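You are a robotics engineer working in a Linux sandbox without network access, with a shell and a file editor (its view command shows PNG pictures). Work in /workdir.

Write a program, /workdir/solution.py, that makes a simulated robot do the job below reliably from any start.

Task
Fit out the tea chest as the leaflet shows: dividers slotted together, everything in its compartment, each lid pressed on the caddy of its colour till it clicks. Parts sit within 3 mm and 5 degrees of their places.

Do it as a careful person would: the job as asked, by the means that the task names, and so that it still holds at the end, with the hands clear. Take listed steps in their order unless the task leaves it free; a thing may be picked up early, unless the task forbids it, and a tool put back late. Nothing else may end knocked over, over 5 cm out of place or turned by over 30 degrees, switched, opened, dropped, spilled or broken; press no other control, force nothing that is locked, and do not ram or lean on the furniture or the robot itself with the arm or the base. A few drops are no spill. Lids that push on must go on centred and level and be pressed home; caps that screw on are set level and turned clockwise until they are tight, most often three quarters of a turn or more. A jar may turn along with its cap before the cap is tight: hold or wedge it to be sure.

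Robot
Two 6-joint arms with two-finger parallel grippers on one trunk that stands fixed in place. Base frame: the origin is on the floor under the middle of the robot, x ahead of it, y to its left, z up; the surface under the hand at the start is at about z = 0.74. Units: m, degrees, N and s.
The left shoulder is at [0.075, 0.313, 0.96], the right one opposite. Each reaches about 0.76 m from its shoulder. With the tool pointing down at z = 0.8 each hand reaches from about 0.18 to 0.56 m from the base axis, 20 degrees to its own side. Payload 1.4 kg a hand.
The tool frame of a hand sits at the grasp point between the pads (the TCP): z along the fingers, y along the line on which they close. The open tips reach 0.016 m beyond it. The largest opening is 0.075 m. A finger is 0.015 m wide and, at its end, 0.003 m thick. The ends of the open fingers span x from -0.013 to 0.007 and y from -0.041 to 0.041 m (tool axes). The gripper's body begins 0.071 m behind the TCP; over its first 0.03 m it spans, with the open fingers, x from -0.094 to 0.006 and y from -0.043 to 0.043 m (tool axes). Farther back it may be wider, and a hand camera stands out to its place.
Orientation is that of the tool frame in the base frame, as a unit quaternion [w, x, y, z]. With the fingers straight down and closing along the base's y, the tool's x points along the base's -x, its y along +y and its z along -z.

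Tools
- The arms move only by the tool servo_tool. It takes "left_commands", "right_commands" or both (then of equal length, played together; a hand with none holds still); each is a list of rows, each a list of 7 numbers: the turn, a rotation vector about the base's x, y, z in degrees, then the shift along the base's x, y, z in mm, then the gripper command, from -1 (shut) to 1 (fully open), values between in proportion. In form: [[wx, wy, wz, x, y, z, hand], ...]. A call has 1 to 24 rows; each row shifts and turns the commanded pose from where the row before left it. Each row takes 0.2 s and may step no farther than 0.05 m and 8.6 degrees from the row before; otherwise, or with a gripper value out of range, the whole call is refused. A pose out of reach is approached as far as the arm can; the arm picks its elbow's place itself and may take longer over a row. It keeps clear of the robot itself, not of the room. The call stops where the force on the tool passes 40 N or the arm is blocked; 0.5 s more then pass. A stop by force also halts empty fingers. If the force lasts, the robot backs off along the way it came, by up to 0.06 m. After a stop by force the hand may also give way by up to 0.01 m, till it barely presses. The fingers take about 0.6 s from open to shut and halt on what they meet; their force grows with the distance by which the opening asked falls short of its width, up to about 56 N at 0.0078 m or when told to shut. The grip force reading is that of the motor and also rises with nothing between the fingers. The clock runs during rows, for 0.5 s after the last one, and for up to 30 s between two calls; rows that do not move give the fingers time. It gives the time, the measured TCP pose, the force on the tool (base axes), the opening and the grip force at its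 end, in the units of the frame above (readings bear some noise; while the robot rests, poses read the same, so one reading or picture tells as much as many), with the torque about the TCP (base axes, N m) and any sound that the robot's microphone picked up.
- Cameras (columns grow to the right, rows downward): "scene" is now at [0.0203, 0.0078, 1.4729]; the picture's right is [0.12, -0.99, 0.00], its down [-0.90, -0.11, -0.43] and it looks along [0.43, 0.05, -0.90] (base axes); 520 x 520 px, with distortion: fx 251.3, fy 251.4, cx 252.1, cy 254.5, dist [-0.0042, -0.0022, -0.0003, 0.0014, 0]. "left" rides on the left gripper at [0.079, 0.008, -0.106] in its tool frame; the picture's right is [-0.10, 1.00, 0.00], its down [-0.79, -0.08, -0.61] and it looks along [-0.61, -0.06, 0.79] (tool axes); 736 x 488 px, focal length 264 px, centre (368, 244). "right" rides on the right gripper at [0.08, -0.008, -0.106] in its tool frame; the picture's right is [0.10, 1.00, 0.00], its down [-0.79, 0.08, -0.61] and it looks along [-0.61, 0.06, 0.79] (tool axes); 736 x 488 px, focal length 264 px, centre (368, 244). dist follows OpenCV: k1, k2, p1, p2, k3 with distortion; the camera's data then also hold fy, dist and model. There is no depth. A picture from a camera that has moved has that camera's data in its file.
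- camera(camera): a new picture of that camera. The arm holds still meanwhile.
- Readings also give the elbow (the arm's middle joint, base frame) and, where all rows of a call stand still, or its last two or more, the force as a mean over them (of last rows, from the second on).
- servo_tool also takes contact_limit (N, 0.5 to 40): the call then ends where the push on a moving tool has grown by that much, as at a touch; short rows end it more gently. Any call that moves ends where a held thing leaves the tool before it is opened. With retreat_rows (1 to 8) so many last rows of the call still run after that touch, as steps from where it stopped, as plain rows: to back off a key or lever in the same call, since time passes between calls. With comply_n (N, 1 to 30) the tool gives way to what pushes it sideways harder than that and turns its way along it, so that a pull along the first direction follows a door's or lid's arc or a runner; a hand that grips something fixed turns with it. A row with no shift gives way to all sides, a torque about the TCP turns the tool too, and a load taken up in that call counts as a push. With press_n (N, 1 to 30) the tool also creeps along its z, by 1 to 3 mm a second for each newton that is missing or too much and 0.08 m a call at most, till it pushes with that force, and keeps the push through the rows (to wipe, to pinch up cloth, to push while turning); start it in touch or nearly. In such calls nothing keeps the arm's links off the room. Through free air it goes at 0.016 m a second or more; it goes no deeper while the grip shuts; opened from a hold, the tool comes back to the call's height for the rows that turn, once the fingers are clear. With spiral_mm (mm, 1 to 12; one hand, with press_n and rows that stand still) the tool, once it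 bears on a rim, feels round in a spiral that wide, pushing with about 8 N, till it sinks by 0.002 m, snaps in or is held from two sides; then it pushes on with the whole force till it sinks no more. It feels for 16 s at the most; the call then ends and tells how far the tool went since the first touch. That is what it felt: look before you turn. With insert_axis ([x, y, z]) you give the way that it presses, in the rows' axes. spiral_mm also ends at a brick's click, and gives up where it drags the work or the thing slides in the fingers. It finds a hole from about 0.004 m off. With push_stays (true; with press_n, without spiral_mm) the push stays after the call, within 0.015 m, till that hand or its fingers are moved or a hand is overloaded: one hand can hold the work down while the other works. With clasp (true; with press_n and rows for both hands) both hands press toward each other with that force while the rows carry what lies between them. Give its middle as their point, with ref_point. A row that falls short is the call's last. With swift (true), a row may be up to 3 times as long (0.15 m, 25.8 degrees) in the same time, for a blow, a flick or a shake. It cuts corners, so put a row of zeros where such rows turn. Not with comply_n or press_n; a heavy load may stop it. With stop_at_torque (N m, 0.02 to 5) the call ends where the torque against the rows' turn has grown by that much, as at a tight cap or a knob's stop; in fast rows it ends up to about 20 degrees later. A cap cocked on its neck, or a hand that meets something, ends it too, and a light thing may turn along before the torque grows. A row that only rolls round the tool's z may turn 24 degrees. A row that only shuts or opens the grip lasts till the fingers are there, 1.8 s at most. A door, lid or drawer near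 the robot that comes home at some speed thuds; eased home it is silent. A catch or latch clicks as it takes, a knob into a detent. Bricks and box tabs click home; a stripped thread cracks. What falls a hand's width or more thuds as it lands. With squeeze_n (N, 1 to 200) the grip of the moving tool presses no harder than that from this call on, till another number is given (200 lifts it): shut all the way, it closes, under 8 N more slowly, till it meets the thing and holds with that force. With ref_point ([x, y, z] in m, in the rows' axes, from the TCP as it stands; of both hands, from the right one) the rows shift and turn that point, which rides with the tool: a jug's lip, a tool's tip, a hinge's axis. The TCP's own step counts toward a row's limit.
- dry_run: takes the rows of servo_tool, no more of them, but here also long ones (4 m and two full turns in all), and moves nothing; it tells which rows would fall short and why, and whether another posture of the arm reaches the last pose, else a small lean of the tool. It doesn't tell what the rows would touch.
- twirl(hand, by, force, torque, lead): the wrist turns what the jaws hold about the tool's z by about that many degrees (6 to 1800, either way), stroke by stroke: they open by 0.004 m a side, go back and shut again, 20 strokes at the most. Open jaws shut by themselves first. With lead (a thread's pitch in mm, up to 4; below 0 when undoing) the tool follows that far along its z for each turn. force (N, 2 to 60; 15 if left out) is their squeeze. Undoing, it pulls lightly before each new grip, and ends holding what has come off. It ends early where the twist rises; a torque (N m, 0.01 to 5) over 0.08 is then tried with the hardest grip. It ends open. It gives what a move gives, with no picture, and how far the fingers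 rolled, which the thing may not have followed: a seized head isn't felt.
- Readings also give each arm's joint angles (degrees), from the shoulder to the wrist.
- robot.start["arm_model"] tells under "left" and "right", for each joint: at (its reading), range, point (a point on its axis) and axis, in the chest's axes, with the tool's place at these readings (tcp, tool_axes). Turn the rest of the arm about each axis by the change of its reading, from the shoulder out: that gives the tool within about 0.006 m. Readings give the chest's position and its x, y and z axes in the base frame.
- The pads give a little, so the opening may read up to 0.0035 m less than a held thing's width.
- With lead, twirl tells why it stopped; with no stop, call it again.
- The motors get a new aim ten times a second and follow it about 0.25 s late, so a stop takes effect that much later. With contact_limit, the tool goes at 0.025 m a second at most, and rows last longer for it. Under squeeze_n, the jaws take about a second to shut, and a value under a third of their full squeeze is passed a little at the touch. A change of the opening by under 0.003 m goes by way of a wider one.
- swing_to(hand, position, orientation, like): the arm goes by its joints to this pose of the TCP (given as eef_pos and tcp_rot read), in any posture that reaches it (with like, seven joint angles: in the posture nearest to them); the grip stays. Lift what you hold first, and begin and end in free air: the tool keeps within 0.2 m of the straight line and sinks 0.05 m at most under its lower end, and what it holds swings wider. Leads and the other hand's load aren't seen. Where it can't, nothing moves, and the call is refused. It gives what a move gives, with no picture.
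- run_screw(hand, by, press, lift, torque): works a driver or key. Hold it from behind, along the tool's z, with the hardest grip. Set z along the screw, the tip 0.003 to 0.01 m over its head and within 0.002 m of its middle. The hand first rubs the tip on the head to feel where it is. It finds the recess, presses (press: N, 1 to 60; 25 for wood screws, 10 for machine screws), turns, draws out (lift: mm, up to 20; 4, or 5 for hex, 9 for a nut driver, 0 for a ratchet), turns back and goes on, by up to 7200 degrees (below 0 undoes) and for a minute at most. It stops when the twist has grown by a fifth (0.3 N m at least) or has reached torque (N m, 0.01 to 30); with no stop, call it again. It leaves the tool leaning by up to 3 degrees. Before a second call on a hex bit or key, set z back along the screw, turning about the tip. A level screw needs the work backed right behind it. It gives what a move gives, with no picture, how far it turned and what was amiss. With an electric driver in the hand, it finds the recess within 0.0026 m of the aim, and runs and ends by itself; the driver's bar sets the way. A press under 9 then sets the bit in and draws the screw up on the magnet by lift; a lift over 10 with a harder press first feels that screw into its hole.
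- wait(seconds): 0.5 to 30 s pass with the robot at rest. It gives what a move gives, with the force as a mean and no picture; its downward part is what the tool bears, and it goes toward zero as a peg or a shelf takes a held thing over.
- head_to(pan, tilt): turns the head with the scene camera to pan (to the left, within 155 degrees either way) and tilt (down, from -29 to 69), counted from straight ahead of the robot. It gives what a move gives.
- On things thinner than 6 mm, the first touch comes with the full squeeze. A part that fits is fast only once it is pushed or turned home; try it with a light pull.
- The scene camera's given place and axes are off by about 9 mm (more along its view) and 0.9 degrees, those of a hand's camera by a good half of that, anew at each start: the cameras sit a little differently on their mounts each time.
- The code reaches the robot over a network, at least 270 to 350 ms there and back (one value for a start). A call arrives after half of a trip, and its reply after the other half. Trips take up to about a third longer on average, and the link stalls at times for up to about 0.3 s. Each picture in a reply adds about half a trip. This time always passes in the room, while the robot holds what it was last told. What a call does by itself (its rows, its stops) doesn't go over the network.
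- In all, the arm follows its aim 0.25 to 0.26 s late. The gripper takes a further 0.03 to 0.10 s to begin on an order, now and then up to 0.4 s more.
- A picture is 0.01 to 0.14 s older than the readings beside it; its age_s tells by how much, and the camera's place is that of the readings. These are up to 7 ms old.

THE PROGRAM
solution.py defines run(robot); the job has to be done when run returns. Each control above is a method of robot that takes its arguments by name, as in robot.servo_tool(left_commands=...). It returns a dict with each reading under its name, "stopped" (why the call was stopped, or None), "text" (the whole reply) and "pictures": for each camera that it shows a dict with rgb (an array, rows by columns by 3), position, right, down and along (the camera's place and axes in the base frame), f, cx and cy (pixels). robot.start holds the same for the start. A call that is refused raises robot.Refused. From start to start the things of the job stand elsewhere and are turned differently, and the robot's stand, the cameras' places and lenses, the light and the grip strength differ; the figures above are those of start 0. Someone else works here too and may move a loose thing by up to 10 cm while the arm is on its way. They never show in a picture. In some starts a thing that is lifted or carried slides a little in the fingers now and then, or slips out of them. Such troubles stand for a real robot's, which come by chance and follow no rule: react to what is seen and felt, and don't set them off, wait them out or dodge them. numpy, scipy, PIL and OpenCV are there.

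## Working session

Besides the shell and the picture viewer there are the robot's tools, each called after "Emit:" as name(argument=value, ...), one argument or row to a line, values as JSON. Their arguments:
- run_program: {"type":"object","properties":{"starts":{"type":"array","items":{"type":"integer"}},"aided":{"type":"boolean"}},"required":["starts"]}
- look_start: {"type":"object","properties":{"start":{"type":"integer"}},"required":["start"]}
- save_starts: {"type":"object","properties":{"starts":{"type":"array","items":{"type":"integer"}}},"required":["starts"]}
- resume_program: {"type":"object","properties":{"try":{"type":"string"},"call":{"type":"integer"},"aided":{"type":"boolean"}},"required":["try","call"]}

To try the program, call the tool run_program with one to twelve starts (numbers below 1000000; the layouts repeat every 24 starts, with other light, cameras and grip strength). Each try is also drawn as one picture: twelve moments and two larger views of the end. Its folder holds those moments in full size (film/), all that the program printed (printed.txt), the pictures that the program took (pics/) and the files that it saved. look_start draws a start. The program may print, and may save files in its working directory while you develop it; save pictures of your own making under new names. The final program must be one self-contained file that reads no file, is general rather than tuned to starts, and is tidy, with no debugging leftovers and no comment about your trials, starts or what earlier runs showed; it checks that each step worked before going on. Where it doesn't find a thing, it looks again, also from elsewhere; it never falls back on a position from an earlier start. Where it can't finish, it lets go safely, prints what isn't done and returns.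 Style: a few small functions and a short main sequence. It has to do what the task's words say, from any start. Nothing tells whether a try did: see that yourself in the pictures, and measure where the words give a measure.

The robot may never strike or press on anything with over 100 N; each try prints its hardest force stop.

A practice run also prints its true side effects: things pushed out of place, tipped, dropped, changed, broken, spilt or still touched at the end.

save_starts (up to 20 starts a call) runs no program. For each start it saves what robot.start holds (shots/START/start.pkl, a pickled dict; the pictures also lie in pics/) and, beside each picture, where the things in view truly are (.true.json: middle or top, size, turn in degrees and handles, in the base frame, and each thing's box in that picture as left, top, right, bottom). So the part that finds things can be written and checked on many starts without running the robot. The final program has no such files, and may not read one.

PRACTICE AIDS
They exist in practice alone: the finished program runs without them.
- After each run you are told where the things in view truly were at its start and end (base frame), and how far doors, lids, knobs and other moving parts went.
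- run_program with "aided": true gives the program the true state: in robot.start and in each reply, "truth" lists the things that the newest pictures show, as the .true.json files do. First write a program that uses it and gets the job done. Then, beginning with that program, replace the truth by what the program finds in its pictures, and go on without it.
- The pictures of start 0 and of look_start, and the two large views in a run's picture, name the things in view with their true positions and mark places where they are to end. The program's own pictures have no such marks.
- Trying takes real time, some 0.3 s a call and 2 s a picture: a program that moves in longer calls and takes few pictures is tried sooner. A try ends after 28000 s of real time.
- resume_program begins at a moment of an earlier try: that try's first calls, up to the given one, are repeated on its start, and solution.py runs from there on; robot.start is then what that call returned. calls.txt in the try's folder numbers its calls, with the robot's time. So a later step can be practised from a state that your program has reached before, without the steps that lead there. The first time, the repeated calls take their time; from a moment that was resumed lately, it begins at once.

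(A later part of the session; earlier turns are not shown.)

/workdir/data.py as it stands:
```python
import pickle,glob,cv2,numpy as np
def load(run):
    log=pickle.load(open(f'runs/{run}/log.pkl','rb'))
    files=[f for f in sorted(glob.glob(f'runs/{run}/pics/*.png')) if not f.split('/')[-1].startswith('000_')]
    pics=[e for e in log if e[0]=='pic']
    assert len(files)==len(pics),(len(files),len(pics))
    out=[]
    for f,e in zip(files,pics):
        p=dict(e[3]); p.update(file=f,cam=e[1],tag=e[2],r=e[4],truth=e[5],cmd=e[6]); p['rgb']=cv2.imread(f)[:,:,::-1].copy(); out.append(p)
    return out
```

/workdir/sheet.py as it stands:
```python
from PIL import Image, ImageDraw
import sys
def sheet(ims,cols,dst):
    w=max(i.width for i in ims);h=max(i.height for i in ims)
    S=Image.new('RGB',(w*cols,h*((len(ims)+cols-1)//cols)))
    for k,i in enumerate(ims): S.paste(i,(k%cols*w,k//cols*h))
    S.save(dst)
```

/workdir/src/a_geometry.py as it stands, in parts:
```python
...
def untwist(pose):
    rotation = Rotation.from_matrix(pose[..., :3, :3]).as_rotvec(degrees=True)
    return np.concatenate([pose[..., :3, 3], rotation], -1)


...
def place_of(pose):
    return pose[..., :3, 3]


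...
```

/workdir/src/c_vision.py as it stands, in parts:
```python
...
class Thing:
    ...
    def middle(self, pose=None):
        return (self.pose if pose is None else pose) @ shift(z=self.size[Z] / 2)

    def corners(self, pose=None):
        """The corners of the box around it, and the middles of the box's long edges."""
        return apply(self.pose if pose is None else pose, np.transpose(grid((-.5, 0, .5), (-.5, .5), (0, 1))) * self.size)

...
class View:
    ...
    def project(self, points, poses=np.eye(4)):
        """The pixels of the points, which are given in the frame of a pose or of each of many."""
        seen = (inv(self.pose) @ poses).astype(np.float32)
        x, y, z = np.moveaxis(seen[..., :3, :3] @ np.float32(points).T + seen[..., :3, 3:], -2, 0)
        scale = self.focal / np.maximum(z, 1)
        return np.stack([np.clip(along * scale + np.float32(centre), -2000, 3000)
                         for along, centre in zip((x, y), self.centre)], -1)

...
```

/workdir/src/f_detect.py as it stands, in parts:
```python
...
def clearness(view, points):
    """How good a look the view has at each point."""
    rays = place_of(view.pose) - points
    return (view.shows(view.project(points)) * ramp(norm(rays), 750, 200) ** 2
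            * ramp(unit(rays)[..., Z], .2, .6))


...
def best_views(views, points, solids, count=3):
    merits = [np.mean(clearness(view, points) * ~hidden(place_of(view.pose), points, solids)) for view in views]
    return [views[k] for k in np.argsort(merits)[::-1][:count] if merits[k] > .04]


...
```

```bash
cd /workdir; cat src/h_bench.py
```

```text
# ---------------------------------------------------------------- the bench

FLOOR, DEPTH, LID_SEAT = 8., 37.7, 50.
IN_PLANE = np.array([1, 0, 1, 0, 1, 0])
TEAS = ("green", "yellow", "red", "blue", "purple")
ROW = (112, 56, 0, -56, -112)
# The leaflet, in its order: what goes where in the chest.
LEAFLET = (
    [("long divider", "wood", shift(z=FLOOR) @ turn(Z, 90))]
    + [("short divider", "wood", shift(0, y, FLOOR)) for y in (-84, -28, 28, 84)]
    + [("caddy", tea, shift(28, y, FLOOR)) for tea, y in zip(TEAS, ROW)]
    + [("lid", tea, shift(28, y, FLOOR + LID_SEAT)) for tea, y in zip(TEAS, ROW)]
    + [("carton", "pink", shift(-28, 0, FLOOR))]
    + [("jar", colour, shift(-28, y, FLOOR))
       for colour, y in (("amber", -112), ("white", -56), ("white", 56), ("amber", 112))])


class Slot:
    """A place in the chest, and the part that has been put there."""

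    def __init__(self, kind, colour, place):
        self.kind, self.colour, self.place, self.part = kind, colour, place, None
        self.tolerance, self.steps_left, self.blocked = 2., 26, False

    def __str__(self):
        return f"{self.colour} {self.kind} at y = {self.place[Y, 3]:.0f} mm"

    def suits(self, part):
        return (part.kind, part.colour) == (self.kind, self.colour)

    def filled(self):
        return self.part is not None and self.part.stowed

    def miss(self, chest):
        """How far the part is off its place, in mm; a degree counts as 0.6 mm."""
        off = inv(chest.pose @ self.place) @ self.part.pose
        heading = 0 if self.part.round else abs((heading_of(off) + 45) % 90 - 45)
        return max(norm(place_of(off)), .6 * lean_of(off), .6 * heading)

    def done(self, chest):
        """Whether the part sits well enough. A caddy is centred when it gets its lid."""
        return self.filled() and self.miss(chest) < min(self.tolerance, 3) + 3 * (self.kind == "caddy")


class Bench:
    """The arms, and what is known of the table: the chest, the parts, and their slots."""

    def __init__(self, robot):
        self.arms = [Arm(robot, "left", 1), Arm(robot, "right", -1)]
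        self.slots = [Slot(*entry) for entry in LEAFLET]
        self.parts = [Thing(kind, colour) for kind, colour, _ in LEAFLET]
        self.robot, self.chest, self.bounds, self.chest_lost = robot, None, None, False

    def get_to_know(self):
        """Calibrates the arms, and finds the chest, the table's edges and the parts."""
        for arm in self.arms:
            arm.park()
        self.chest = find_chest(self.robot)
        views = survey(self.arms, self.chest, table_spots(self.chest), calibrate(self.arms, self.chest))
        self.bounds = table_bounds(views, self.chest)
        detect(views, [self.chest] + self.parts, self.parts, table_floor(self.bounds))
        LOG('bounds', self.bounds - place_of(self.chest.pose), 'missing', [str(part) for part in self.parts if part.pose is None])

    def clear_view(self):
        for arm in self.arms:
            arm.rise()
            if not arm.load:
                arm.set_grip(FULL_OPENING)
            arm.park()

    def search(self, thing):
        """Looks for a thing around where it was last seen, or else for all loose ones anew."""
        spots, floors = table_spots(self.chest), table_floor(self.bounds)
        wanted = [part for part in self.parts if part.pose is None]
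        if thing.searches > 1 or thing.last_seen is not None and self.over_chest(thing.last_seen):
            floors = np.vstack([floors, chest_floors(self.chest)])
        if thing.last_seen is not None and thing.searches % 2 == 0:
            spots = spots[norm((spots - thing.last_seen)[:, :2]) < 140]
            floors = floors[norm((floors - thing.last_seen)[:, :2]) < 220]
        else:
            wanted = [part for part in self.parts if not part.stowed]
        thing.searches += 1
        self.clear_view()
        views = survey(self.arms, self.chest, spots)
        for part in wanted:
            part.pose = None
        detect(views, [self.chest] + self.parts, wanted, floors)
        LOG('search', thing, None if thing.pose is None else untwist(thing.pose))
        if thing.pose is None:
            raise Setback(f"the {thing} is not to be seen")

    def search_chest(self):
        self.clear_view()
        self.set_chest(find_chest(self.robot).pose)
        self.chest_lost = False

    def other(self, arm):
        return self.arms[arm is self.arms[0]]

    def part(self, kind, colour):
        return next(part for part in self.parts if (part.kind, part.colour) == (kind, colour))

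    def ready(self, slot):
        """Whether the earlier steps that the slot builds on are done."""
        return all(other.filled() for other in self.slots[:self.slots.index(slot)]
                   if "divider" in other.kind or slot.kind == "lid" and other.colour == slot.colour)

    def join(self, slot, arm):
        """Notes that the lid in the arm's fingers and its caddy are one thing from now on."""
        lid, caddy, lower = slot.part, self.part("caddy", slot.colour), shift(z=-LID_SEAT)
        closed = Thing("closed caddy", slot.colour, lid.pose @ lower)
        closed.taken_at, arm.load = closed.pose, (closed, arm.load[1] @ lower)
        slot.kind, slot.place, slot.part = closed.kind, slot.place @ lower, closed
        self.parts = [part for part in self.parts if part not in (lid, caddy)] + [closed]
        self.slots = [other for other in self.slots if other.part is not caddy]

    def solids(self, *but):
        return solids_of([self.chest] + self.parts, but)

    def screens(self, view, *but):
        """All that may hide something from a hand's camera, the other hand included."""
        other = self.other(view.arm)
        return self.solids(*but) + hand_solids(other.tool, other.opening)

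    def over_chest(self, point):
        return (abs(apply(inv(self.chest.pose), point))[:2] < self.chest.size[:2] / 2).all()

    def gap_at(self, pose):
        """By how much the fingers may open wider than a thing at the pose."""
        return RELEASE_GAP if self.over_chest(place_of(pose)) else PICK_GAP

    def set_chest(self, pose):
        for part in self.parts:
            if part.stowed:
                part.pose = pose @ inv(self.chest.pose) @ part.pose
        self.chest.pose = pose

    def dividers(self):
        return [part for part in self.parts if part.stowed and "divider" in part.kind]

    def chest_edges(self, eye):
        """The edges of the chest, and the far top edges of the dividers in it."""
        edges = self.chest.edges(eye)
        for part in self.dividers():
            seat = inv(self.chest.pose) @ part.pose
            away = -np.sign(apply(inv(seat), eye)[Y])
            ends = apply(seat, np.array([(x * part.size[X], 2 * away, part.size[Z]) for x in (-.47, .47)]))
            edges += line(*ends, seat[:3, Y] * away, part.colour)
        return edges

    def chest_in(self, view):
        """The chest's pose as the picture shows it."""
        start = shift(*self.chest.pose[:2, 3], TABLE) @ turn(Z, heading_of(self.chest.pose))
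        screens = self.screens(view, self.chest, *self.dividers())
        for slack in (4, 12, 30):
            fit = Fit(view, self.chest_edges, start, start, (slack, slack, 2.5, .6, .6, slack / 4), screens)
            LOG('  chest', view.arm.name, fit.offset, 'q', fit.quality, 'shown', fit.shown, norm(fit.spread.T))
            SHOW(view, fit, 'chest')
            if fit.quality > .6:
                return fit.pose
        self.chest_lost = True
        raise Setback("the chest is not where it was")

    def look_at_chest(self, arm):
        view = arm.look()
        self.set_chest(self.chest_in(view))
        return view

    def standing(self, view, part):
        """Fits a part that stands on the chest's floor."""
        seat = inv(self.chest.pose) @ part.pose
        start = self.chest.pose @ shift(*seat[:2, 3], FLOOR) @ turn(Z, heading_of(seat))
        fit = Fit(view, part.edges, start, start, (2.5, 2.5, .3, .1, .1, 3), self.screens(view, part))
        LOG('  standing', part, untwist(inv(self.chest.pose) @ fit.pose), 'q', fit.support, fit.tint, 'shown', fit.shown)
        SHOW(view, fit, str(part))
        return fit

    def check(self, view, part):
        """Takes from a picture where a part stands in the chest. Tells whether it shows."""
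        fit = self.standing(view, part)
        if fit.found():
            part.pose = fit.pose
        TRUTH('stowed', self, part)
        return fit.found()

    def measure_standing(self, arm):
        """Takes from a picture how the load sits in the fingers while it stands in the chest."""
        thing = arm.load[0]
        self.check(self.look_at_chest(arm), thing)
        arm.load = thing, inv(arm.tool) @ thing.pose

    def review(self):
        """Looks from several sides at where the parts stand in the chest."""
        sightings = {part: [] for part in self.parts if part.stowed and part not in self.dividers()}
        self.clear_view()
        for view in survey(self.arms, self.chest, self.chest.corners()):
            self.set_chest(self.chest_in(view))
            for part, seen in sightings.items():
                fit = self.standing(view, part)
                if fit.found():
                    seen.append((untwist(inv(part.pose) @ fit.pose), (fit.shown * fit.support) ** 2))
        for part, seen in sightings.items():
            if seen:
                offsets, weights = zip(*seen)
                part.pose = part.pose @ twist(np.average(offsets, 0, weights))
                TRUTH('review', self, part)
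            else:
                part.lose("is not in its compartment")

    def sight(self, arm, thing, slack, height):
        """Takes a thing's pose from a new picture."""
        view = self.look_at_chest(arm) if self.over_chest(place_of(thing.pose)) else arm.look()
        if thing.stowed:
            self.check(view, thing)
            return
        fit = refit(view, thing, thing.pose, slack, self.screens(view, thing), height)
        LOG('  sight', thing, step_between(thing.pose, fit.pose), 'q', fit.support, fit.tint, 'shown', fit.shown, norm(fit.spread.T))
        SHOW(view, fit, str(thing))
        if not fit.found():
            raise thing.lose("is not where it was")
        thing.pose = fit.pose

    def measure(self, arm, watcher=None):
        """Takes from pictures where the chest is, and how the arm's load sits in its fingers.

        A watcher's side view adds how the load has slid and turned between the pads.
        """
        view, thing = self.look_at_chest(arm), arm.load[0]
        start, pinch = arm.tool @ twist(untwist(arm.load[1]) * IN_PLANE), arm.tool @ shift(z=PINCH)
        if watcher:
            side = watcher.look()
            side.pose = self.chest.pose @ inv(self.chest_in(side)) @ side.pose
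        for spread in ((3, .7, 3, .6, 4, .6), (8, 1, 8, 1, 12, 1)):
            fit = Fit(view.uncovered(), thing.edges, start, pinch, spread,
                      self.screens(view, thing) + hand_solids(arm.tool, arm.opening))
            LOG('  load', thing, fit.offset, 'q', fit.support, fit.tint, 'shown', fit.shown, norm(fit.spread.T))
            SHOW(view, fit, 'load')
            if watcher:
                fit = Fit(side, thing.edges, fit.pose if fit.found() else start, pinch,
                          spread * IN_PLANE + .01, self.screens(side, thing))
                LOG('  side', thing, fit.offset, 'q', fit.support, fit.tint, 'shown', fit.shown, norm(fit.spread.T))
                SHOW(side, fit, 'load')
            if fit.found():
                thing.pose, arm.load = fit.pose, (thing, inv(arm.tool) @ fit.pose)
                TRUTH('held', self, thing)
                return view
        raise Setback(f"the {thing} is not to be seen in the fingers")
```

```bash
cd /workdir; cat src/i_skills.py src/z_main.py; cat zdev.py mk.sh
```

```text
# ---------------------------------------------------------------- taking and placing

def take(bench, arm, plan):
    """Looks at the thing from above and from close by, and grips it."""
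    thing = plan.thing
    arm.set_grip(FULL_OPENING)
    arm.travel(arm.raised(plan.taking(arm)[2], CRUISE))
    bench.sight(arm, thing, 8, 4)
    cost, way, grasp = plan.taking(arm)
    LOG('take', thing, arm.name, cost, 'tilt', 180 - lean_of(grasp), 180 - lean_of(way), 'at', untwist(thing.pose))
    if np.isinf(cost):
        raise Setback(f"the {arm.name} hand cannot get at the {thing}")
    thing.pose = grasp @ inv(way)
    arm.tried.append(grasp)
    opening = thing.size[Y] + bench.gap_at(thing.pose)
    tips = apply(grasp, finger_sections(opening)[:, 0].reshape(-1, 3))[:, Z].min()
    above = shift(z=2 * thing.middle()[Z, 3] - thing.bottom(thing.pose) + 9 - tips)
    arm.set_grip(opening)
    if norm(step_between(arm.tool, grasp)[3:]) > 15:
        arm.travel(above @ grasp)
    else:
        arm.slide(above @ grasp)
    bench.sight(arm, thing, 3, 2)
    grasp = thing.pose @ way
    arm.settle(above @ grasp, bench.gap_at(thing.pose) / 7, 5)
    arm.slide(grasp, 8)
    arm.settle(grasp, 1.5, 3)
    if norm(place_of(grasp) - place_of(arm.tool)) > 6:
        raise Setback(f"the fingers do not get round the {thing}")
    arm.grip_now(0)
    LOG('gripped', thing, arm.opening, step_between(grasp, arm.tool))
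    if not thing.size[Y] * .93 - 1.8 < arm.opening < thing.size[Y] + 2.5:
        arm.grip_now(opening)
        raise thing.lose("was missed")
    thing.stowed, thing.taken_at = False, thing.pose
    arm.load = thing, twist(untwist(inv(arm.tool) @ grasp) * IN_PLANE) @ inv(way)


def let_go(bench, arm, stowed=False):
    """Opens the fingers as far as there is room, and draws the hand up."""
    thing, arm.load = arm.load[0], None
    thing.stowed = stowed
    arm.grip_now(thing.size[Y] + bench.gap_at(thing.pose))
    arm.rise()


def put_down(bench, arm, pose):
    """Puts the load on the table."""
    thing = arm.load[0]
    arm.tried.append(arm.holding(pose))
    for _ in range(3):
        arm.travel(arm.holding(shift(z=25) @ pose))
        arm.settle(arm.holding(shift(z=23) @ pose), .6 if "divider" in thing.kind else 3)
        arm.lean(arm.holding(shift(z=-2.5) @ pose), 5)
        if thing.bottom(thing.pose) < thing.bottom(pose) + 6:
            break
    let_go(bench, arm)
    thing.pose = shift(*(place_of(thing.pose) - place_of(pose))[:2]) @ pose


def rake_in(arm, start, lid):
    """Sweeps the load round the far side of a lid, which draws the lid nearer."""
    outward = unit((place_of(lid.pose) - shoulder(arm.side)) * [1, 1, 0])
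    push = unit((place_of(lid.pose) - place_of(start)) * [1, 1, 0])
    arm.travel(arm.holding(shift(z=22) @ start))
    arm.settle(arm.holding(shift(z=20) @ start), 2)
    arm.slide(arm.holding(start), 8)
    arm.settle(arm.holding(start), 2, 3)
    arm.slide(arm.holding(shift(*48 * push + 8 * outward) @ start), 5)
    lid.pose = shift(*38 * push) @ lid.pose


class Placing:
    """An arm bringing its load to its seat in the chest."""

    def __init__(self, bench, arm, slot, pose):
        """Of the turns that the load may have in its place, the seat has that of the pose."""
        self.bench, self.arm, self.slot, slot.part = bench, arm, slot, arm.load[0]
        heading = heading_of(inv(bench.chest.pose @ slot.place) @ pose)
        self.heading = heading if slot.part.round else 90 * round(heading / 90)

    @property
    def thing(self):
        return self.slot.part

    @property
    def seat(self):
        return self.bench.chest.pose @ self.slot.place @ turn(Z, self.heading)

    def at(self, offset):
        """The tool pose at which the load is off its seat by the offset."""
        return self.arm.holding(self.seat @ offset)

    def over(self, height):
        return self.at(shift(z=height))

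    def offset(self):
        return inv(self.seat) @ self.thing.pose

    def heights(self):
        """How high both ends of the load's foot are over the seat."""
        return apply(self.offset(), np.outer((-.5, .5), (self.thing.size[X], 0, 0)))[:, Z]

    def approach(self):
        """Carries the load over its seat, and looks at both. Gives the picture."""
        self.arm.travel(self.arm.raised(self.over(0), CRUISE))
        view = self.bench.measure(self.arm)
        if np.isinf(tool_costs(self.bench, self.arm, self.thing, self.seat, self.over(0)[None], 1)[0]):
            raise Setback(f"the {self.thing} has shifted in the fingers")
        return view

    def watcher(self):
        """Brings the other hand's camera to where it sees the load from the side, and the chest."""
        watcher, holder = self.bench.other(self.arm), hand_solids(self.arm.tool, self.arm.opening)
        points = np.vstack([self.thing.corners(), self.bench.chest.corners()])
        tools = vantages(watcher, self.bench.chest)
        eyes = place_of(tools @ watcher.mount)
        rays = apply(inv(self.thing.middle(self.seat @ shift(z=DEPTH))), eyes)
        merits = 400 * in_sight(watcher, tools, points).mean(1) - norm(rays) + 250 * np.minimum(abs(unit(rays)[:, Y]), .7)
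        merits -= 1e3 * (distances(apply(tools, hand_points(FULL_OPENING)[::2]), holder + self.thing.solids()).min(1) < 60)
        merits -= 100 * watcher.staleness(tools)
        for joints in (self.arm.joints, self.arm.joints_for(self.over(0))[0]):
            merits -= 200 * ramp(arm_gap(watcher.side, watcher.joints_for(tools)[0], joints), ARM_GAP + 5, ARM_GAP - 30)
        best = np.argsort(-merits)[:40]
        watcher.tried.append(tools[max(best, key=lambda k: merits[k] - 400 * hidden(eyes[k], points, holder).mean())])
        watcher.set_grip(FULL_OPENING)
        watcher.travel(watcher.tried[-1])
        return watcher

    def enter(self, watcher):
        """Lines a divider up over its grooves and dips it, aiming a little aside if it is caught."""
        outward = unit(apply(inv(self.seat), shoulder(self.arm.side))[:2] * -1)
        aim = first = outward * [-.8, 0]
        for _ in range(8):
            self.arm.slide(self.at(shift(*aim, DEPTH + 8)), 8)
            self.bench.measure(self.arm, watcher)
            LOG('hover', untwist(self.offset()), self.heights() - DEPTH)
            self.arm.settle(self.at(shift(*aim, DEPTH + 6)), .5, 9)
            LOG('aimed', untwist(inv(shift(*aim)) @ self.offset()), aim[0], aim[1], aim[1])
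            self.arm.lean(self.at(shift(*aim, DEPTH - 14)), 7)
            self.bench.measure(self.arm, watcher)
            LOG('entered', untwist(self.offset()), self.heights() - DEPTH)
            if self.heights().max() < DEPTH - 6:
                return
            aim = np.clip(aim - .3 * self.offset()[:2, 3].clip(-2, 2), first - 1.2, first + 1.2)
        raise Setback(f"the {self.thing} does not find its grooves")

    def slot_in(self):
        """Enters a divider in its grooves, pushes it home, and looks at it once it is let go."""
        bench, arm, watcher = self.bench, self.arm, self.watcher()
        self.enter(watcher)
        for _ in range(3):
            arm.lean(self.over(-3), 3)
            bench.measure(arm, watcher)
            LOG('down', untwist(self.offset()), self.heights())
            if not 3 < self.heights().max() < DEPTH - 6:
                break
        if self.heights().max() > 6:
            raise Setback(f"the {self.thing} does not go down")
        let_go(bench, arm)
        view = bench.look_at_chest(watcher)
        fit = Fit(view, self.thing.edges, self.seat, self.thing.middle(self.seat), (.5, .1, 3, .1, 2, .1),
                  bench.screens(view, self.thing))
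        SHOW(view, fit, 'seated')
        self.thing.pose = fit.pose
        LOG('seated', untwist(self.offset()), self.heights(), fit.quality, fit.shown)
        if not fit.found():
            raise self.thing.lose("is not in its grooves")
        if self.heights().max() > 2.5:
            raise Setback(f"the {self.thing} has not gone home")
        self.thing.pose, self.thing.stowed = self.seat, True

    def lower_in(self):
        """Lowers a caddy, a jar or the carton into its compartment."""
        self.arm.slide(self.over(DEPTH + 7))
        self.bench.measure(self.arm)
        self.arm.settle(self.over(DEPTH + 4))
        self.arm.lean(self.over(DEPTH - 20), 4)
        if self.heights().mean() > DEPTH - 11:
            raise Setback(f"the {self.thing} has caught on an edge")

    def press_on(self, view):
        """Sets a lid on its caddy, and presses it till it clicks."""
        bench, arm, caddy = self.bench, self.arm, self.bench.part("caddy", self.thing.colour)

        def on_caddy(height):
            return self.at(shift(*place_of(inv(self.seat) @ caddy.pose)[:2], height))

        bench.check(view, caddy)
        arm.slide(on_caddy(18))
        bench.measure(arm)
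        arm.settle(on_caddy(14), .5)
        TRUTH('over', bench, self.thing)
        arm.clicked = False
        with contextlib.suppress(Setback):
            arm.lean(on_caddy(1), 2)
            LOG('on caddy', untwist(self.offset()))
            TRUTH('on', bench, self.thing)
            for force in (6, 12, 17, 22):
                if not arm.clicked:
                    arm.press(force)
                    LOG('pressed', untwist(self.offset()))
        if not (arm.clicked and arm.load):
            raise Setback(f"the {self.thing} has not clicked")
        bench.join(self.slot, arm)
        arm.press(2)
        bench.measure_standing(arm)

    def set_down(self):
        """Centres the load just over its seat, lets it go, and looks where it has come to rest."""
        bench, arm = self.bench, self.arm
        arm.slide(self.over(4), 8)
        if self.heights().mean() < 18:
            with contextlib.suppress(Setback):
                bench.look_at_chest(arm)
                arm.settle(self.over(3), .5)
        LOG('release', arm.load and untwist(self.offset()))
        if not arm.load or self.heights().mean() > 8:
            raise Setback(f"the {self.thing} has not come down to its seat")
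        let_go(bench, arm, stowed=True)
        self.thing.pose = self.seat @ shift(*self.offset()[:2, 3])
        if not bench.check(bench.look_at_chest(arm), self.thing):
            bench.review()


# ---------------------------------------------------------------- the job

def easiest(bench, goals):
    """The arm and the plan that bring one of the things to its goal most easily, or None."""
    plans = [Plan(bench, thing, goal) for thing, goal in goals.items()]
    options = [(plan.taking(arm)[0], arm, plan) for plan in plans for arm in bench.arms]
    LOG('PLAN', [(str(plan.thing), arm.name, round(float(cost), 1)) for cost, arm, plan in options])
    options = [option for option in options if np.isfinite(option[0])]
    return min(options, key=lambda option: option[0])[1:] if options else None


def rakes_for(bench, lid):
    """The loose things that may serve to rake in a lid that is far off, each with its start."""
    arm = min(bench.arms, key=lambda arm: norm(shoulder(arm.side) - place_of(lid.pose)))
    if norm((shoulder(arm.side) - place_of(lid.pose))[:2]) < FAR_OFF:
        return {}
    return {part: rake_start(bench, arm, part, lid) for part in bench.parts
            if part.kind in ("jar", "caddy") and part.pose is not None and not part.stowed}


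def choose(bench, slot):
    """The arm and the plan for the slot's part, or for a rake if that is a lid out of reach."""
    parts = [slot.part] if slot.filled() else [part for part in bench.parts if slot.suits(part) and not part.stowed]
    for part in parts:
        if part.pose is None and (part.searches < 2 or all(twin.pose is None for twin in parts)):
            bench.search(part)
    parts = [part for part in parts if part.pose is not None]
    choice = easiest(bench, {part: bench.chest.pose @ slot.place for part in parts})
    if not choice and slot.kind == "lid":
        choice = easiest(bench, rakes_for(bench, parts[0]))
    if choice:
        return choice
    slot.blocked = parts[0].searches > 1 or slot.filled()
    if not slot.blocked:
        parts[0].pose = None
    raise Setback(f"the {parts[0]} is out of reach")


def stow(bench, arm, slot, pose):
    """Brings the arm's load from above into its slot."""
    placing = Placing(bench, arm, slot, pose)
    view = placing.approach()
    if "divider" in slot.kind:
        return placing.slot_in()
    placing.press_on(view) if slot.kind == "lid" else placing.lower_in()
    placing.set_down()


def amend(bench, arm, slot):
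    """Centres a part that stands in its compartment, and that the arm has gripped there."""
    placing = Placing(bench, arm, slot, arm.load[0].pose)
    slot.tolerance += .2
    bench.measure_standing(arm)
    placing.set_down()


def advance(bench, slot):
    """Brings the slot's part one step on: nearer, to a stop on the table, into the chest, or to rights."""
    for arm in bench.arms:
        arm.rise()
    if bench.chest_lost:
        bench.search_chest()
    arm, amending = next((arm for arm in bench.arms if arm.load), None), slot.filled()
    if arm and not slot.suits(arm.load[0]):
        return put_down(bench, arm, arm.load[0].taken_at)
    arm, plan = (arm, Plan(bench, arm.load[0], bench.chest.pose @ slot.place)) if arm else choose(bench, slot)
    bench.other(arm).park()
    if not arm.load:
        take(bench, arm, plan)
    if amending:
        return amend(bench, arm, slot)
    pose, final = plan.destination(arm)
    LOG('destination', final, untwist(pose), 'tilt', 180 - lean_of(arm.holding(pose)), 'margin', arm.joints_for(arm.holding(pose))[1])
    if not final:
        put_down(bench, arm, pose)
    elif slot.suits(plan.thing):
        stow(bench, arm, slot, pose)
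    else:
        rake_in(arm, pose, bench.part("lid", slot.colour))


def attempt(step, *arguments):
    """Takes a step, and tells whether it went through."""
    try:
        step(*arguments)
    except Setback as setback:
        LOG('SETBACK', setback)
        print(f"Setback: {setback}.")
        return False
    return True


def fill(bench, slot):
    """Works on a slot till its part sits well, or it is time to give up. Tells whether it does."""
    slot.blocked = False
    for arm in bench.arms:
        arm.tried = []
    for _ in range(min(10, slot.steps_left)):
        slot.steps_left -= 1
        attempt(advance, bench, slot)
        if slot.done(bench.chest) or slot.blocked or not bench.ready(slot):
            break
    LOG('DONE' if slot.done(bench.chest) else 'FAILED', slot, 26 - slot.steps_left, slot.filled() and slot.miss(bench.chest))
    return slot.done(bench.chest)


def withdraw(bench):
    """Puts back what a hand still holds, and takes the hands away."""
    for arm in sorted(bench.arms, key=lambda arm: arm.load is not None):
        if arm.load:
            put_down(bench, arm, arm.load[0].taken_at)
        arm.rise()
        arm.park()


def persist(step, *arguments):
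    return any(attempt(step, *arguments) for _ in range(3))


def fill_all(bench):
    """Fills the slots in the leaflet's order. One that fails has its turn again after the next success."""
    failed = []
    while waiting := [slot for slot in bench.slots
                      if slot not in failed and bench.ready(slot) and not slot.done(bench.chest)]:
        failed = [] if fill(bench, waiting[0]) else failed + waiting[:1]
        if failed and not persist(withdraw, bench):
            return


def fit_out(bench):
    """Fills the slots, looks the whole over, and mends what is amiss."""
    for _ in range(3):
        fill_all(bench)
        if any(arm.load for arm in bench.arms):
            return
        persist(bench.review)
        for slot in bench.slots:
            slot.tolerance = max(slot.tolerance, 2.5)
        if all(slot.done(bench.chest) for slot in bench.slots):
            return


def run(robot):
    bench = Bench(robot)
    if persist(bench.get_to_know):
        fit_out(bench)
    persist(withdraw, bench)
    for slot in bench.slots:
        if not slot.done(bench.chest):
            print(f"Not done: the {slot}.")


import pickle, time, traceback
_out = open('out.txt', 'w'); _clock = [0, 0, 0]; _last = [None, None]
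np.set_printoptions(precision=2, suppress=True, linewidth=200)
def LOG(*a):
    print('[%d p%d t%d]' % tuple(_clock), *['%.2f' % x if isinstance(x, float) else x for x in a], file=_out, flush=True)
class Recorder:
    def __init__(s, robot):
        s._r = robot; s.start = robot.start; s.Refused = robot.Refused; s.f = open('log.pkl', 'wb'); s.put('start', {}, robot.start)
    def put(s, name, kw, r):
        r = dict(r)
        if r.get('pictures'): r['pictures'] = {c: {k: v for k, v in p.items() if k != 'rgb' or name == 'start'} for c, p in r['pictures'].items()}
        pickle.dump((name, kw, r), s.f); s.f.flush()
    def __getattr__(s, name):
        def call(**kw):
            r = getattr(s._r, name)(**kw); _last[0] = r; _clock[0] += 1; _clock[1] += name == 'camera'; _clock[2] = r.get('clock', _clock[2]); s.put(name, kw, r)
            if name != 'camera':
                extra = [l for l in r['text'].split('\n') if not l.startswith(('clock', 'left_', 'right_', 'chest ', 'head ', 'left joints', 'right joints', 'stops so far'))]
                if extra: LOG('TEXT', *extra)
            return r
        return call
_run = run
def run(robot):
    t, c = time.time(), time.process_time(); _last[1] = robot.start
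    try: _run(Recorder(robot))
    except Exception: LOG(traceback.format_exc()); print(traceback.format_exc()[-300:])
    LOG('real', time.time() - t, 'cpu', time.process_time() - c)
_shown = [None, 0]
def SHOW(view, fit, text):
    if _shown[0] is not view: _shown[:] = [view, 0, view.rgb[:, :, ::-1].copy()]
    im = _shown[2]; _shown[1] += 1
    if hasattr(fit, 'debug'):
        px, n, fo, w, sh, miss = fit.debug
        for u, ww, s, m in zip(px + view.centre, w, sh, miss):
            if s: cv2.circle(im, tuple(np.round(u * 8).astype(int).tolist()), 5, (0, 255, 0) if ww > 0 and abs(m) < .8 else (255, 0, 255), -1, cv2.LINE_AA, 3)
    cv2.putText(im, 'p%d %s q%.2f' % (_clock[1], text, fit.quality), (3, 15 * _shown[1]), 0, .5, (0, 255, 255))
    cv2.imwrite('f%03d.jpg' % _clock[1], im)

def TRUTH(tag, bench, thing):
    rel = untwist(inv(bench.chest.pose) @ thing.pose)
    T = [t for t in (_last[0].get('truth') or []) if t['name'].startswith({'amber': 'honey', 'white': 'creamer', 'wood': 'long'}.get(thing.colour, thing.colour)) or t['name'] == 'long divider']
    LOG('TRUTH', tag, thing, rel, [(t['name'], t['centre'], t['yaw'], t['tilt']) for t in T])
def MODE(slots):
    return slots
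_withdraw = withdraw
def withdraw(bench):
    _withdraw(bench)
    for s in bench.slots:
        if s.filled(): LOG('FINAL', s, untwist(inv(bench.chest.pose @ s.place) @ s.part.pose))
# usage: sh mk.sh [main file]
cat src/[a-y]_*.py ${1:-src/z_main.py} zdev.py > solution.py; python3 -m py_compile solution.py
```

```bash
cd /workdir; cat t7all.sh t7.py; ls /tmp/t7* ; grep -c . /tmp/t7all.txt; grep '\*\*' /tmp/t7all.txt | cut -c1-200
```

```text
R=$(ls /tmp/sv_*.pkl | sed 's/.*sv_//; s/.pkl//' | grep -e "${1:-.}")
echo $R | tr ' ' '\n' | xargs -P2 -I{} sh -c 'V=1 timeout 200 python3 t7.py {} > /tmp/t7_{}.txt 2>&1'
for r in $R; do tail -1 /tmp/t7_$r.txt | cut -c1-400; done
from dev import *
for run in sys.argv[1:]:
    VERB[0]=int(os.environ.get("V",0)); chest,views,T,bounds=pickle.load(open(f'/tmp/sv_{run}.pkl','rb')); P=[Thing(k,c) for k,c,_ in LEAFLET]; t=time.process_time()
    for v in views: v.sketches={}
    detect(views,P+[chest],P,table_floor(bounds)); out=[]
    for p in P:
        if p.pose is None: out.append(f'**{p} missing'); continue
        C=[(place_of(p.middle())-place_of(t.middle())+[0,0,8*(p.kind=='lid')],t.tilt) for t in T if str(t)==str(p)]
        if C:
            d,tl=min(C,key=lambda d:norm(d[0]))
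            if norm(d)>9 or abs(lean_of(p.pose)-tl)>4: out.append('%s %s %d/%d'%(p,np.round(d).astype(int),lean_of(p.pose),tl))
    print(run,'%.0fs'%(time.process_time()-t),out,flush=True)
    pickle.dump((chest.pose,bounds,[(p.kind,p.colour,p.pose) for p in P]),open(f'v/det_{run}.pkl','wb'))
/tmp/t7_008_start25.txt
/tmp/t7_008_start29.txt
/tmp/t7_008_start32.txt
/tmp/t7_008_start39.txt
/tmp/t7_008_start41.txt
/tmp/t7_008_start43.txt
/tmp/t7_009_start0.txt
/tmp/t7_009_start2.txt
/tmp/t7_009_start5.txt
/tmp/t7_009_start6.txt
/tmp/t7_012_start0.txt
/tmp/t7_012_start1.txt
/tmp/t7_012_start13.txt
/tmp/t7_012_start2.txt
/tmp/t7_012_start22.txt
/tmp/t7_012_start5.txt
/tmp/t7_012_start6.txt
/tmp/t7_012_start8.txt
/tmp/t7_019_start35.txt
/tmp/t7_019_start36.txt
/tmp/t7_019_start37.txt
/tmp/t7_019_start48.txt
/tmp/t7_019_start49.txt
/tmp/t7_019_start51.txt
/tmp/t7_019_start53.txt
/tmp/t7_019_start74.txt
/tmp/t7_019_start76.txt
/tmp/t7_019_start82.txt
/tmp/t7all.out
/tmp/t7all.txt
28
009_start6 69s ['**blue caddy missing', 'white jar [-431 -420   14] 9/0']
```

```bash
cd /workdir; cut -c1-170 /tmp/t7_009_start6.txt | tail -70; python3 - <<'E'
from dev import *
chest,views,T,bounds=pickle.load(open('/tmp/sv_009_start6.pkl','rb'))
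for t in T: print(t, np.round(place_of(t.middle())))
print(len(views), bounds, untwist(chest.pose))
for k,c,p in pickle.load(open('v/det_009_start6.pkl','rb'))[2]: print(k,c,None if p is None else np.round(untwist(p)))
E
```

```text
examine pink carton False [565.81 366.56 778.8 ] 0.85 [555.62 343.32 773.02 -12.35   0.89   7.4 ]
examine amber jar False [706.12 388.11 778.8 ] 0.69 [723.06 400.3  766.36  -0.28   0.39  -3.75]
examine white jar False [760.43 183.38 778.8 ] 0.62 [766.06 181.22 768.37   0.28  -0.1   -2.32]
examine white jar False [715.17 291.13 778.8 ] 0.75 [712.84 291.32 771.96  -1.25  12.84 -17.4 ]
examine purple caddy False [ 344.04 -457.74  780.  ] 0 
examine blue caddy False [ 380.25 -339.21  780.  ] 0.24 [ 345.74 -314.78  773.46   -6.98   -9.78   28.38]
examine blue caddy False [ 366.67 -279.95  780.  ] 0 
examine blue caddy False [ 380.25 -339.21  780.  ] 0.24 [ 345.74 -314.78  773.46   -6.98   -9.78   28.38]
examine blue caddy False [ 380.25 -339.21  780.  ] 0.24 [ 345.74 -314.78  773.46   -6.98   -9.78   28.38]
examine white jar False [701.59 323.46 778.8 ] 0 
examine white jar False [742.33 318.07 778.8 ] 0 
examine white jar False [719.7  188.77 778.8 ] 0.62 [765.94 181.25 768.47   0.28  -0.08 -10.26]
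examine white jar False [669.91 285.74 778.8 ] 0 
examine white jar False [ 375.72 -209.91  778.8 ] 0.63 [ 334.28 -235.81  783.08    9.28   -1.51   -3.68]
examine white jar False [669.91 242.64 778.8 ] 0 
examine blue caddy False [ 380.25 -339.21  780.  ] 0.24 [ 345.74 -314.78  773.46   -6.98   -9.78   28.38]
examine yellow caddy False [479.82 177.99 780.  ] 0 
examine blue caddy False [ 380.25 -339.21  780.  ] 0.24 [ 345.74 -314.78  773.46   -6.98   -9.78   28.38]
examine amber jar False [461.72 350.4  778.8 ] 0.66 [460.3  371.42 767.46  -0.34  -0.17 -15.54]
examine yellow caddy False [697.07 377.33 780.  ] 0 
examine blue caddy False [ 380.25 -339.21  780.  ] 0.24 [ 345.74 -314.78  773.46   -6.98   -9.78   28.38]
examine blue caddy False [ 380.25 -339.21  780.  ] 0.24 [ 345.74 -314.78  773.46   -6.98   -9.78   28.38]
examine blue caddy False [ 380.25 -339.21  780.  ] 0.24 [ 345.74 -314.78  773.46   -6.98   -9.78   28.38]
examine blue caddy False [ 380.25 -339.21  780.  ] 0.24 [ 345.74 -314.78  773.46   -6.98   -9.78   28.38]
examine blue caddy False [ 380.25 -339.21  780.  ] 0.24 [ 345.74 -314.78  773.46   -6.98   -9.78   28.38]
examine yellow caddy True [ 534.13 -651.69  780.  ] 0 
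examine yellow caddy True [ 443.61 -118.32  780.  ] 0 
examine red caddy True [ 597.5  -549.33  780.  ] 0 
examine red caddy True [ 420.98 -522.39  780.  ] 0 
examine blue caddy True [ 362.15 -312.27  780.  ] 0 
examine blue caddy True [ 344.04 -231.46  780.  ] 0 
examine purple caddy True [ 583.92 -387.7   780.  ] 0 
examine purple caddy True [ 344.04 -457.74  780.  ] 0 
examine white jar True [760.43 183.38 778.8 ] 0.43 [ 765.76  182.95  768.5    66.94 -104.89  -69.11]
examine white jar True [701.59 323.46 778.8 ] 0 
examine wood short divider False [ 443.61 -129.1   766.8 ] 0.34 [ 494.86 -128.64  767.53    0.27    0.15   90.45]
examine blue caddy False [ 380.25 -339.21  780.  ] 0.24 [ 345.74 -314.78  773.46   -6.98   -9.78   28.38]
examine blue caddy False [ 380.25 -339.21  780.  ] 0.24 [ 345.74 -314.78  773.46   -6.98   -9.78   28.38]
examine blue caddy False [ 380.25 -339.21  780.  ] 0.24 [ 345.74 -314.78  773.46   -6.98   -9.78   28.38]
examine blue caddy False [ 380.25 -339.21  780.  ] 0.24 [ 345.74 -314.78  773.46   -6.98   -9.78   28.38]
examine blue caddy False [ 380.25 -339.21  780.  ] 0.24 [ 345.74 -314.78  773.46   -6.98   -9.78   28.38]
examine blue caddy False [ 380.25 -339.21  780.  ] 0.24 [ 345.74 -314.78  773.46   -6.98   -9.78   28.38]
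examine blue caddy False [ 380.25 -339.21  780.  ] 0.24 [ 345.74 -314.78  773.46   -6.98   -9.78   28.38]
examine blue caddy False [ 380.25 -339.21  780.  ] 0.24 [ 345.74 -314.78  773.46   -6.98   -9.78   28.38]
examine blue caddy False [ 380.25 -339.21  780.  ] 0.24 [ 345.74 -314.78  773.46   -6.98   -9.78   28.38]
examine blue caddy False [ 380.25 -339.21  780.  ] 0.24 [ 345.74 -314.78  773.46   -6.98   -9.78   28.38]
examine blue caddy False [ 380.25 -339.21  780.  ] 0.24 [ 345.74 -314.78  773.46   -6.98   -9.78   28.38]
examine blue caddy False [ 380.25 -339.21  780.  ] 0.24 [ 345.74 -314.78  773.46   -6.98   -9.78   28.38]
examine blue caddy False [ 380.25 -339.21  780.  ] 0.24 [ 345.74 -314.78  773.46   -6.98   -9.78   28.38]
examine blue caddy False [ 380.25 -339.21  780.  ] 0.24 [ 345.74 -314.78  773.46   -6.98   -9.78   28.38]
examine blue caddy False [ 380.25 -339.21  780.  ] 0.24 [ 345.74 -314.78  773.46   -6.98   -9.78   28.38]
examine blue caddy True [ 348.57 -339.21  780.  ] 0 
examine blue caddy True [ 380.25 -339.21  780.  ] 0 
examine blue caddy True [ 366.67 -279.95  780.  ] 0 
examine blue caddy False [ 380.25 -339.21  780.  ] 0.24 [ 345.74 -314.78  773.46   -6.98   -9.78   28.38]
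examine blue caddy False [ 380.25 -339.21  780.  ] 0.24 [ 345.74 -314.78  773.46   -6.98   -9.78   28.38]
examine blue caddy False [ 380.25 -339.21  780.  ] 0.24 [ 345.74 -314.78  773.46   -6.98   -9.78   28.38]
examine blue caddy False [ 380.25 -339.21  780.  ] 0.24 [ 345.74 -314.78  773.46   -6.98   -9.78   28.38]
examine blue caddy False [ 380.25 -339.21  780.  ] 0.24 [ 345.74 -314.78  773.46   -6.98   -9.78   28.38]
examine blue caddy False [ 380.25 -339.21  780.  ] 0.24 [ 345.74 -314.78  773.46   -6.98   -9.78   28.38]
examine blue caddy False [ 380.25 -339.21  780.  ] 0.24 [ 345.74 -314.78  773.46   -6.98   -9.78   28.38]
examine blue caddy False [ 380.25 -339.21  780.  ] 0.24 [ 345.74 -314.78  773.46   -6.98   -9.78   28.38]
examine blue caddy False [ 380.25 -339.21  780.  ] 0.24 [ 345.74 -314.78  773.46   -6.98   -9.78   28.38]
examine blue caddy False [ 380.25 -339.21  780.  ] 0.24 [ 345.74 -314.78  773.46   -6.98   -9.78   28.38]
examine blue caddy False [ 380.25 -339.21  780.  ] 0.24 [ 345.74 -314.78  773.46   -6.98   -9.78   28.38]
examine blue caddy False [ 380.25 -339.21  780.  ] 0.24 [ 345.74 -314.78  773.46   -6.98   -9.78   28.38]
examine blue caddy False [ 380.25 -339.21  780.  ] 0.24 [ 345.74 -314.78  773.46   -6.98   -9.78   28.38]
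examine blue caddy False [ 380.25 -339.21  780.  ] 0.24 [ 345.74 -314.78  773.46   -6.98   -9.78   28.38]
examine blue caddy False [ 380.25 -339.21  780.  ] 0.24 [ 345.74 -314.78  773.46   -6.98   -9.78   28.38]
009_start6 69s ['**blue caddy missing', 'white jar [-431 -420   14] 9/0']
wood long divider [536. 101. 767.]
wood short divider [456. 143. 767.]
wood short divider [456. 193. 767.]
wood short divider [455. 243. 767.]
wood short divider [455. 293. 767.]
green caddy [ 718. -478.  774.]
yellow caddy [ 533. -646.  770.]
red caddy [ 594. -537.  778.]
blue caddy [ 339. -227.  770.]
purple caddy [ 579. -384.  778.]
amber jar [462. 372. 769.]
white jar [711. 293. 773.]
pink carton [556. 344. 774.]
white jar [765. 185. 769.]
amber jar [718. 398. 769.]
green lid [ 500. -512.  756.]
24 [[ 329.04 -713.63  740.  ]
 [1045.04  482.37 1740.  ]] [ 563.04 -111.63  740.      0.      0.      0.34]
long divider wood [539. 104. 748.   0.   0.   0.]
short divider wood [458. 145. 748.  -0.  -0.   0.]
short divider wood [458. 195. 748.  -0.   0.   0.]
short divider wood [ 457.  295.  748.   -0.    0. -180.]
short divider wood [456. 243. 748.  -0.   0.   0.]
caddy green [ 711. -478.  745.    1.   13.   13.]
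caddy yellow [ 533. -649.  739.    0.    0.   -6.]
caddy red [ 598. -539.  747.    0.    0.    6.]
caddy blue None
caddy purple [ 579. -385.  745.    0.    0.    2.]
lid green [ 502. -515.  744.    0.    0.   10.]
lid yellow [ 440. -131.  740.    0.    0.    0.]
lid red [ 428. -533.  745.   -0.   -0.   -7.]
lid blue [ 350. -320.  737.   -0.   -0.   -8.]
lid purple [ 335. -451.  739.   -0.   -0.   11.]
carton pink [556. 337. 745. -12.   1.   7.]
jar amber [723. 400. 737.  -0.   0.  -4.]
jar white [706. 292. 744.  -1.  13. -17.]
jar white [ 335. -231.  754.    9.   -2.   -4.]
jar amber [460. 371. 738.  -0.  -0. -16.]
```

```bash
cd /workdir; grep -n 'blue caddy' /tmp/t7_009_start6.txt | cut -c1-170 | head -12; grep -n 'blue caddy' /tmp/t7_012_start6.txt | cut -c1-170 | head; cat dev.py | head -60; python3 - <<'E'
from dev import *
chest,views,T,bounds=pickle.load(open('/tmp/sv_009_start6.pkl','rb'))
t=[t for t in T if str(t)=='blue caddy'][0]
ims=[]
for v in best_views(views,t.corners(),[],6):
    p=v.project(place_of(t.middle())[None])[0].astype(int)
    im=cv2.copyMakeBorder(v.rgb,100,100,100,100,0)[p[1]+20:p[1]+180,p[0]+20:p[0]+180]
    print(p, clearness(v,t.corners()).mean())
    ims.append(cv2.resize(im,None,fx=2,fy=2)[:,:,::-1])
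cv2.imwrite('v/a.png',np.vstack([np.hstack(ims[:3]),np.hstack(ims[3:6])]) if len(ims)==6 else np.hstack(ims))
E
```

```text
27:examine blue caddy False [ 362.15 -312.27  780.  ] 0 
28:examine blue caddy False [ 344.04 -231.46  780.  ] 0.58 [ 338.04 -227.38  767.59   -0.36    0.11  -26.52]
29:examine blue caddy False [ 348.57 -339.21  780.  ] 0 
30:examine blue caddy False [ 380.25 -339.21  780.  ] 0.18 [ 346.39 -314.14  773.94   -5.01  -11.96   17.63]
31:examine blue caddy False [ 366.67 -279.95  780.  ] 0.18 [ 345.04 -324.89  775.78    4.64   -6.79    6.57]
49:examine blue caddy False [ 380.25 -339.21  780.  ] 0.24 [ 345.74 -314.78  773.46   -6.98   -9.78   28.38]
50:examine blue caddy False [ 366.67 -279.95  780.  ] 0 
51:examine blue caddy False [ 380.25 -339.21  780.  ] 0.24 [ 345.74 -314.78  773.46   -6.98   -9.78   28.38]
52:examine blue caddy False [ 380.25 -339.21  780.  ] 0.24 [ 345.74 -314.78  773.46   -6.98   -9.78   28.38]
59:examine blue caddy False [ 380.25 -339.21  780.  ] 0.24 [ 345.74 -314.78  773.46   -6.98   -9.78   28.38]
61:examine blue caddy False [ 380.25 -339.21  780.  ] 0.24 [ 345.74 -314.78  773.46   -6.98   -9.78   28.38]
64:examine blue caddy False [ 380.25 -339.21  780.  ] 0.24 [ 345.74 -314.78  773.46   -6.98   -9.78   28.38]
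15:examine blue caddy False [ 352.28 -320.79  780.  ] 0 
16:examine blue caddy False [ 347.74 -223.47  780.  ] 0.68 [ 335.76 -227.27  763.57   -3.36   -0.83   -8.7 ]
import re,glob,pickle,sys,time,json,os
def LOG(*a): print(*["%.2f"%x if isinstance(x,float) else x for x in a]) if VERB[0] else 0
VERB=[1]
def SHOW(*a): pass
def TRUTH(*a): pass
def MODE(s): return s
exec(''.join(open(f).read() for f in sorted(glob.glob('/workdir/src/[a-y]_*.py'))))
from data import load
from sheet import sheet, Image
np.set_printoptions(precision=2,suppress=True,linewidth=170)
NOM={'left':twist([79,8,-106,-28.46,-31.35,91.75]),'right':twist([80,-8,-106,-30.63,-27.68,81.06])}
def campose(p):
    T=shift(*np.array(p['position'])*1000); T[:3,:3]=Rotation.from_matrix(np.c_[p['right'],p['down'],p['along']]).as_matrix(); return T
def whiteof(rgb):
    a=rgb[::4,::4].reshape(-1,3).astype(float); l=a.sum(1); return np.median(a[l>np.percentile(l,80)],0)
def draw(view,fits,box=None,sc=1,text=''):
    im=np.clip(255*np.clip(view.rgb/view.white*.8,0,1)**.75,0,255).astype('u1'); im[view.covered>0]=im[view.covered>0]*.8+[0,0,50]
    if box is None: box=(0,0,im.shape[1],im.shape[0])
    if isinstance(box,int):
        c=np.median(fits[0].debug[0]+view.centre,0).astype(int); c=np.clip(c,box,[im.shape[1]-box,im.shape[0]-box]); box=(c[0]-box,c[1]-box,c[0]+box,c[1]+box)
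    im=cv2.resize(im[box[1]:box[3],box[0]:box[2]],None,fx=sc,fy=sc,interpolation=cv2.INTER_CUBIC)
    for f in fits:
        if not hasattr(f,'debug'): continue
        px,n,fo,w,sh,miss=f.debug; px=px+view.centre
        for u,ww,s,m in zip(px,w,sh,miss):
            if s: cv2.circle(im,tuple(np.round(((u+.5-box[:2])*sc-.5)*8).astype(int).tolist()),8 if sc>1 else 5,(0,255,0) if ww>0 and abs(m)<.8 else (255,0,255),-1,cv2.LINE_AA,3)
    cv2.putText(im,text,(3,12),0,.4,(0,255,255))
    return Image.fromarray(im)
def readlog(run):
    out=[]; f=open(f'/workdir/runs/{run}/log.pkl','rb')
    try:
        while True: out.append(pickle.load(f))
    except Exception: pass
    files=[x for x in sorted(glob.glob(f'/workdir/runs/{run}/pics/*.png'),key=lambda x:int(x.split('/')[-1].split('_')[0])) if not x.split('/')[-1].startswith('000_')]
    k=0
    for e in out:
        if e[0]=='camera' and k<len(files): e[2]['file']=files[k]; k+=1
    return out
class End(BaseException): pass
class Replay:
    """gives the recorded replies in order"""
    class Refused(Exception): pass
    def __init__(s,run,stop=None): s.log=readlog(run); s.start=s.log[0][2]; s.i=0; s.stop=stop or len(s.log)-1; s.truth={}
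    def __getattr__(s,name):
        def call(**kw):
            if s.i>=s.stop: raise End()
            if name!=s.log[s.i+1][0]:
                if name=='camera':
                    while s.log[s.i+1][0]!='camera': s.i+=1
                else: return s.last
            s.i+=1; n,k,r=s.log[s.i]
            if n=='camera':
                c=k['camera']; r=dict(r); r['pictures']={c:dict(r['pictures'][c],rgb=cv2.imread(r['file'])[:,:,::-1].copy())}
            else: s.last=r
            return r
        return call
def truths(run):
    T={}
    for n,k,r in readlog(run):
        for t in r.get('truth') or []: T[t['name'],tuple(np.round(t['centre'],2))]=t
[475  95] 0.7581047854739915
[472  73] 0.5242293599730737
[178 -22] 0.24832598003843906Traceback (most recent call last):
  File "<stdin>", line 9, in <module>
cv2.error: OpenCV(4.12.0) /io/opencv/modules/imgproc/src/resize.cpp:4208: error: (-215:Assertion failed) !ssize.empty() in function 'resize'
```

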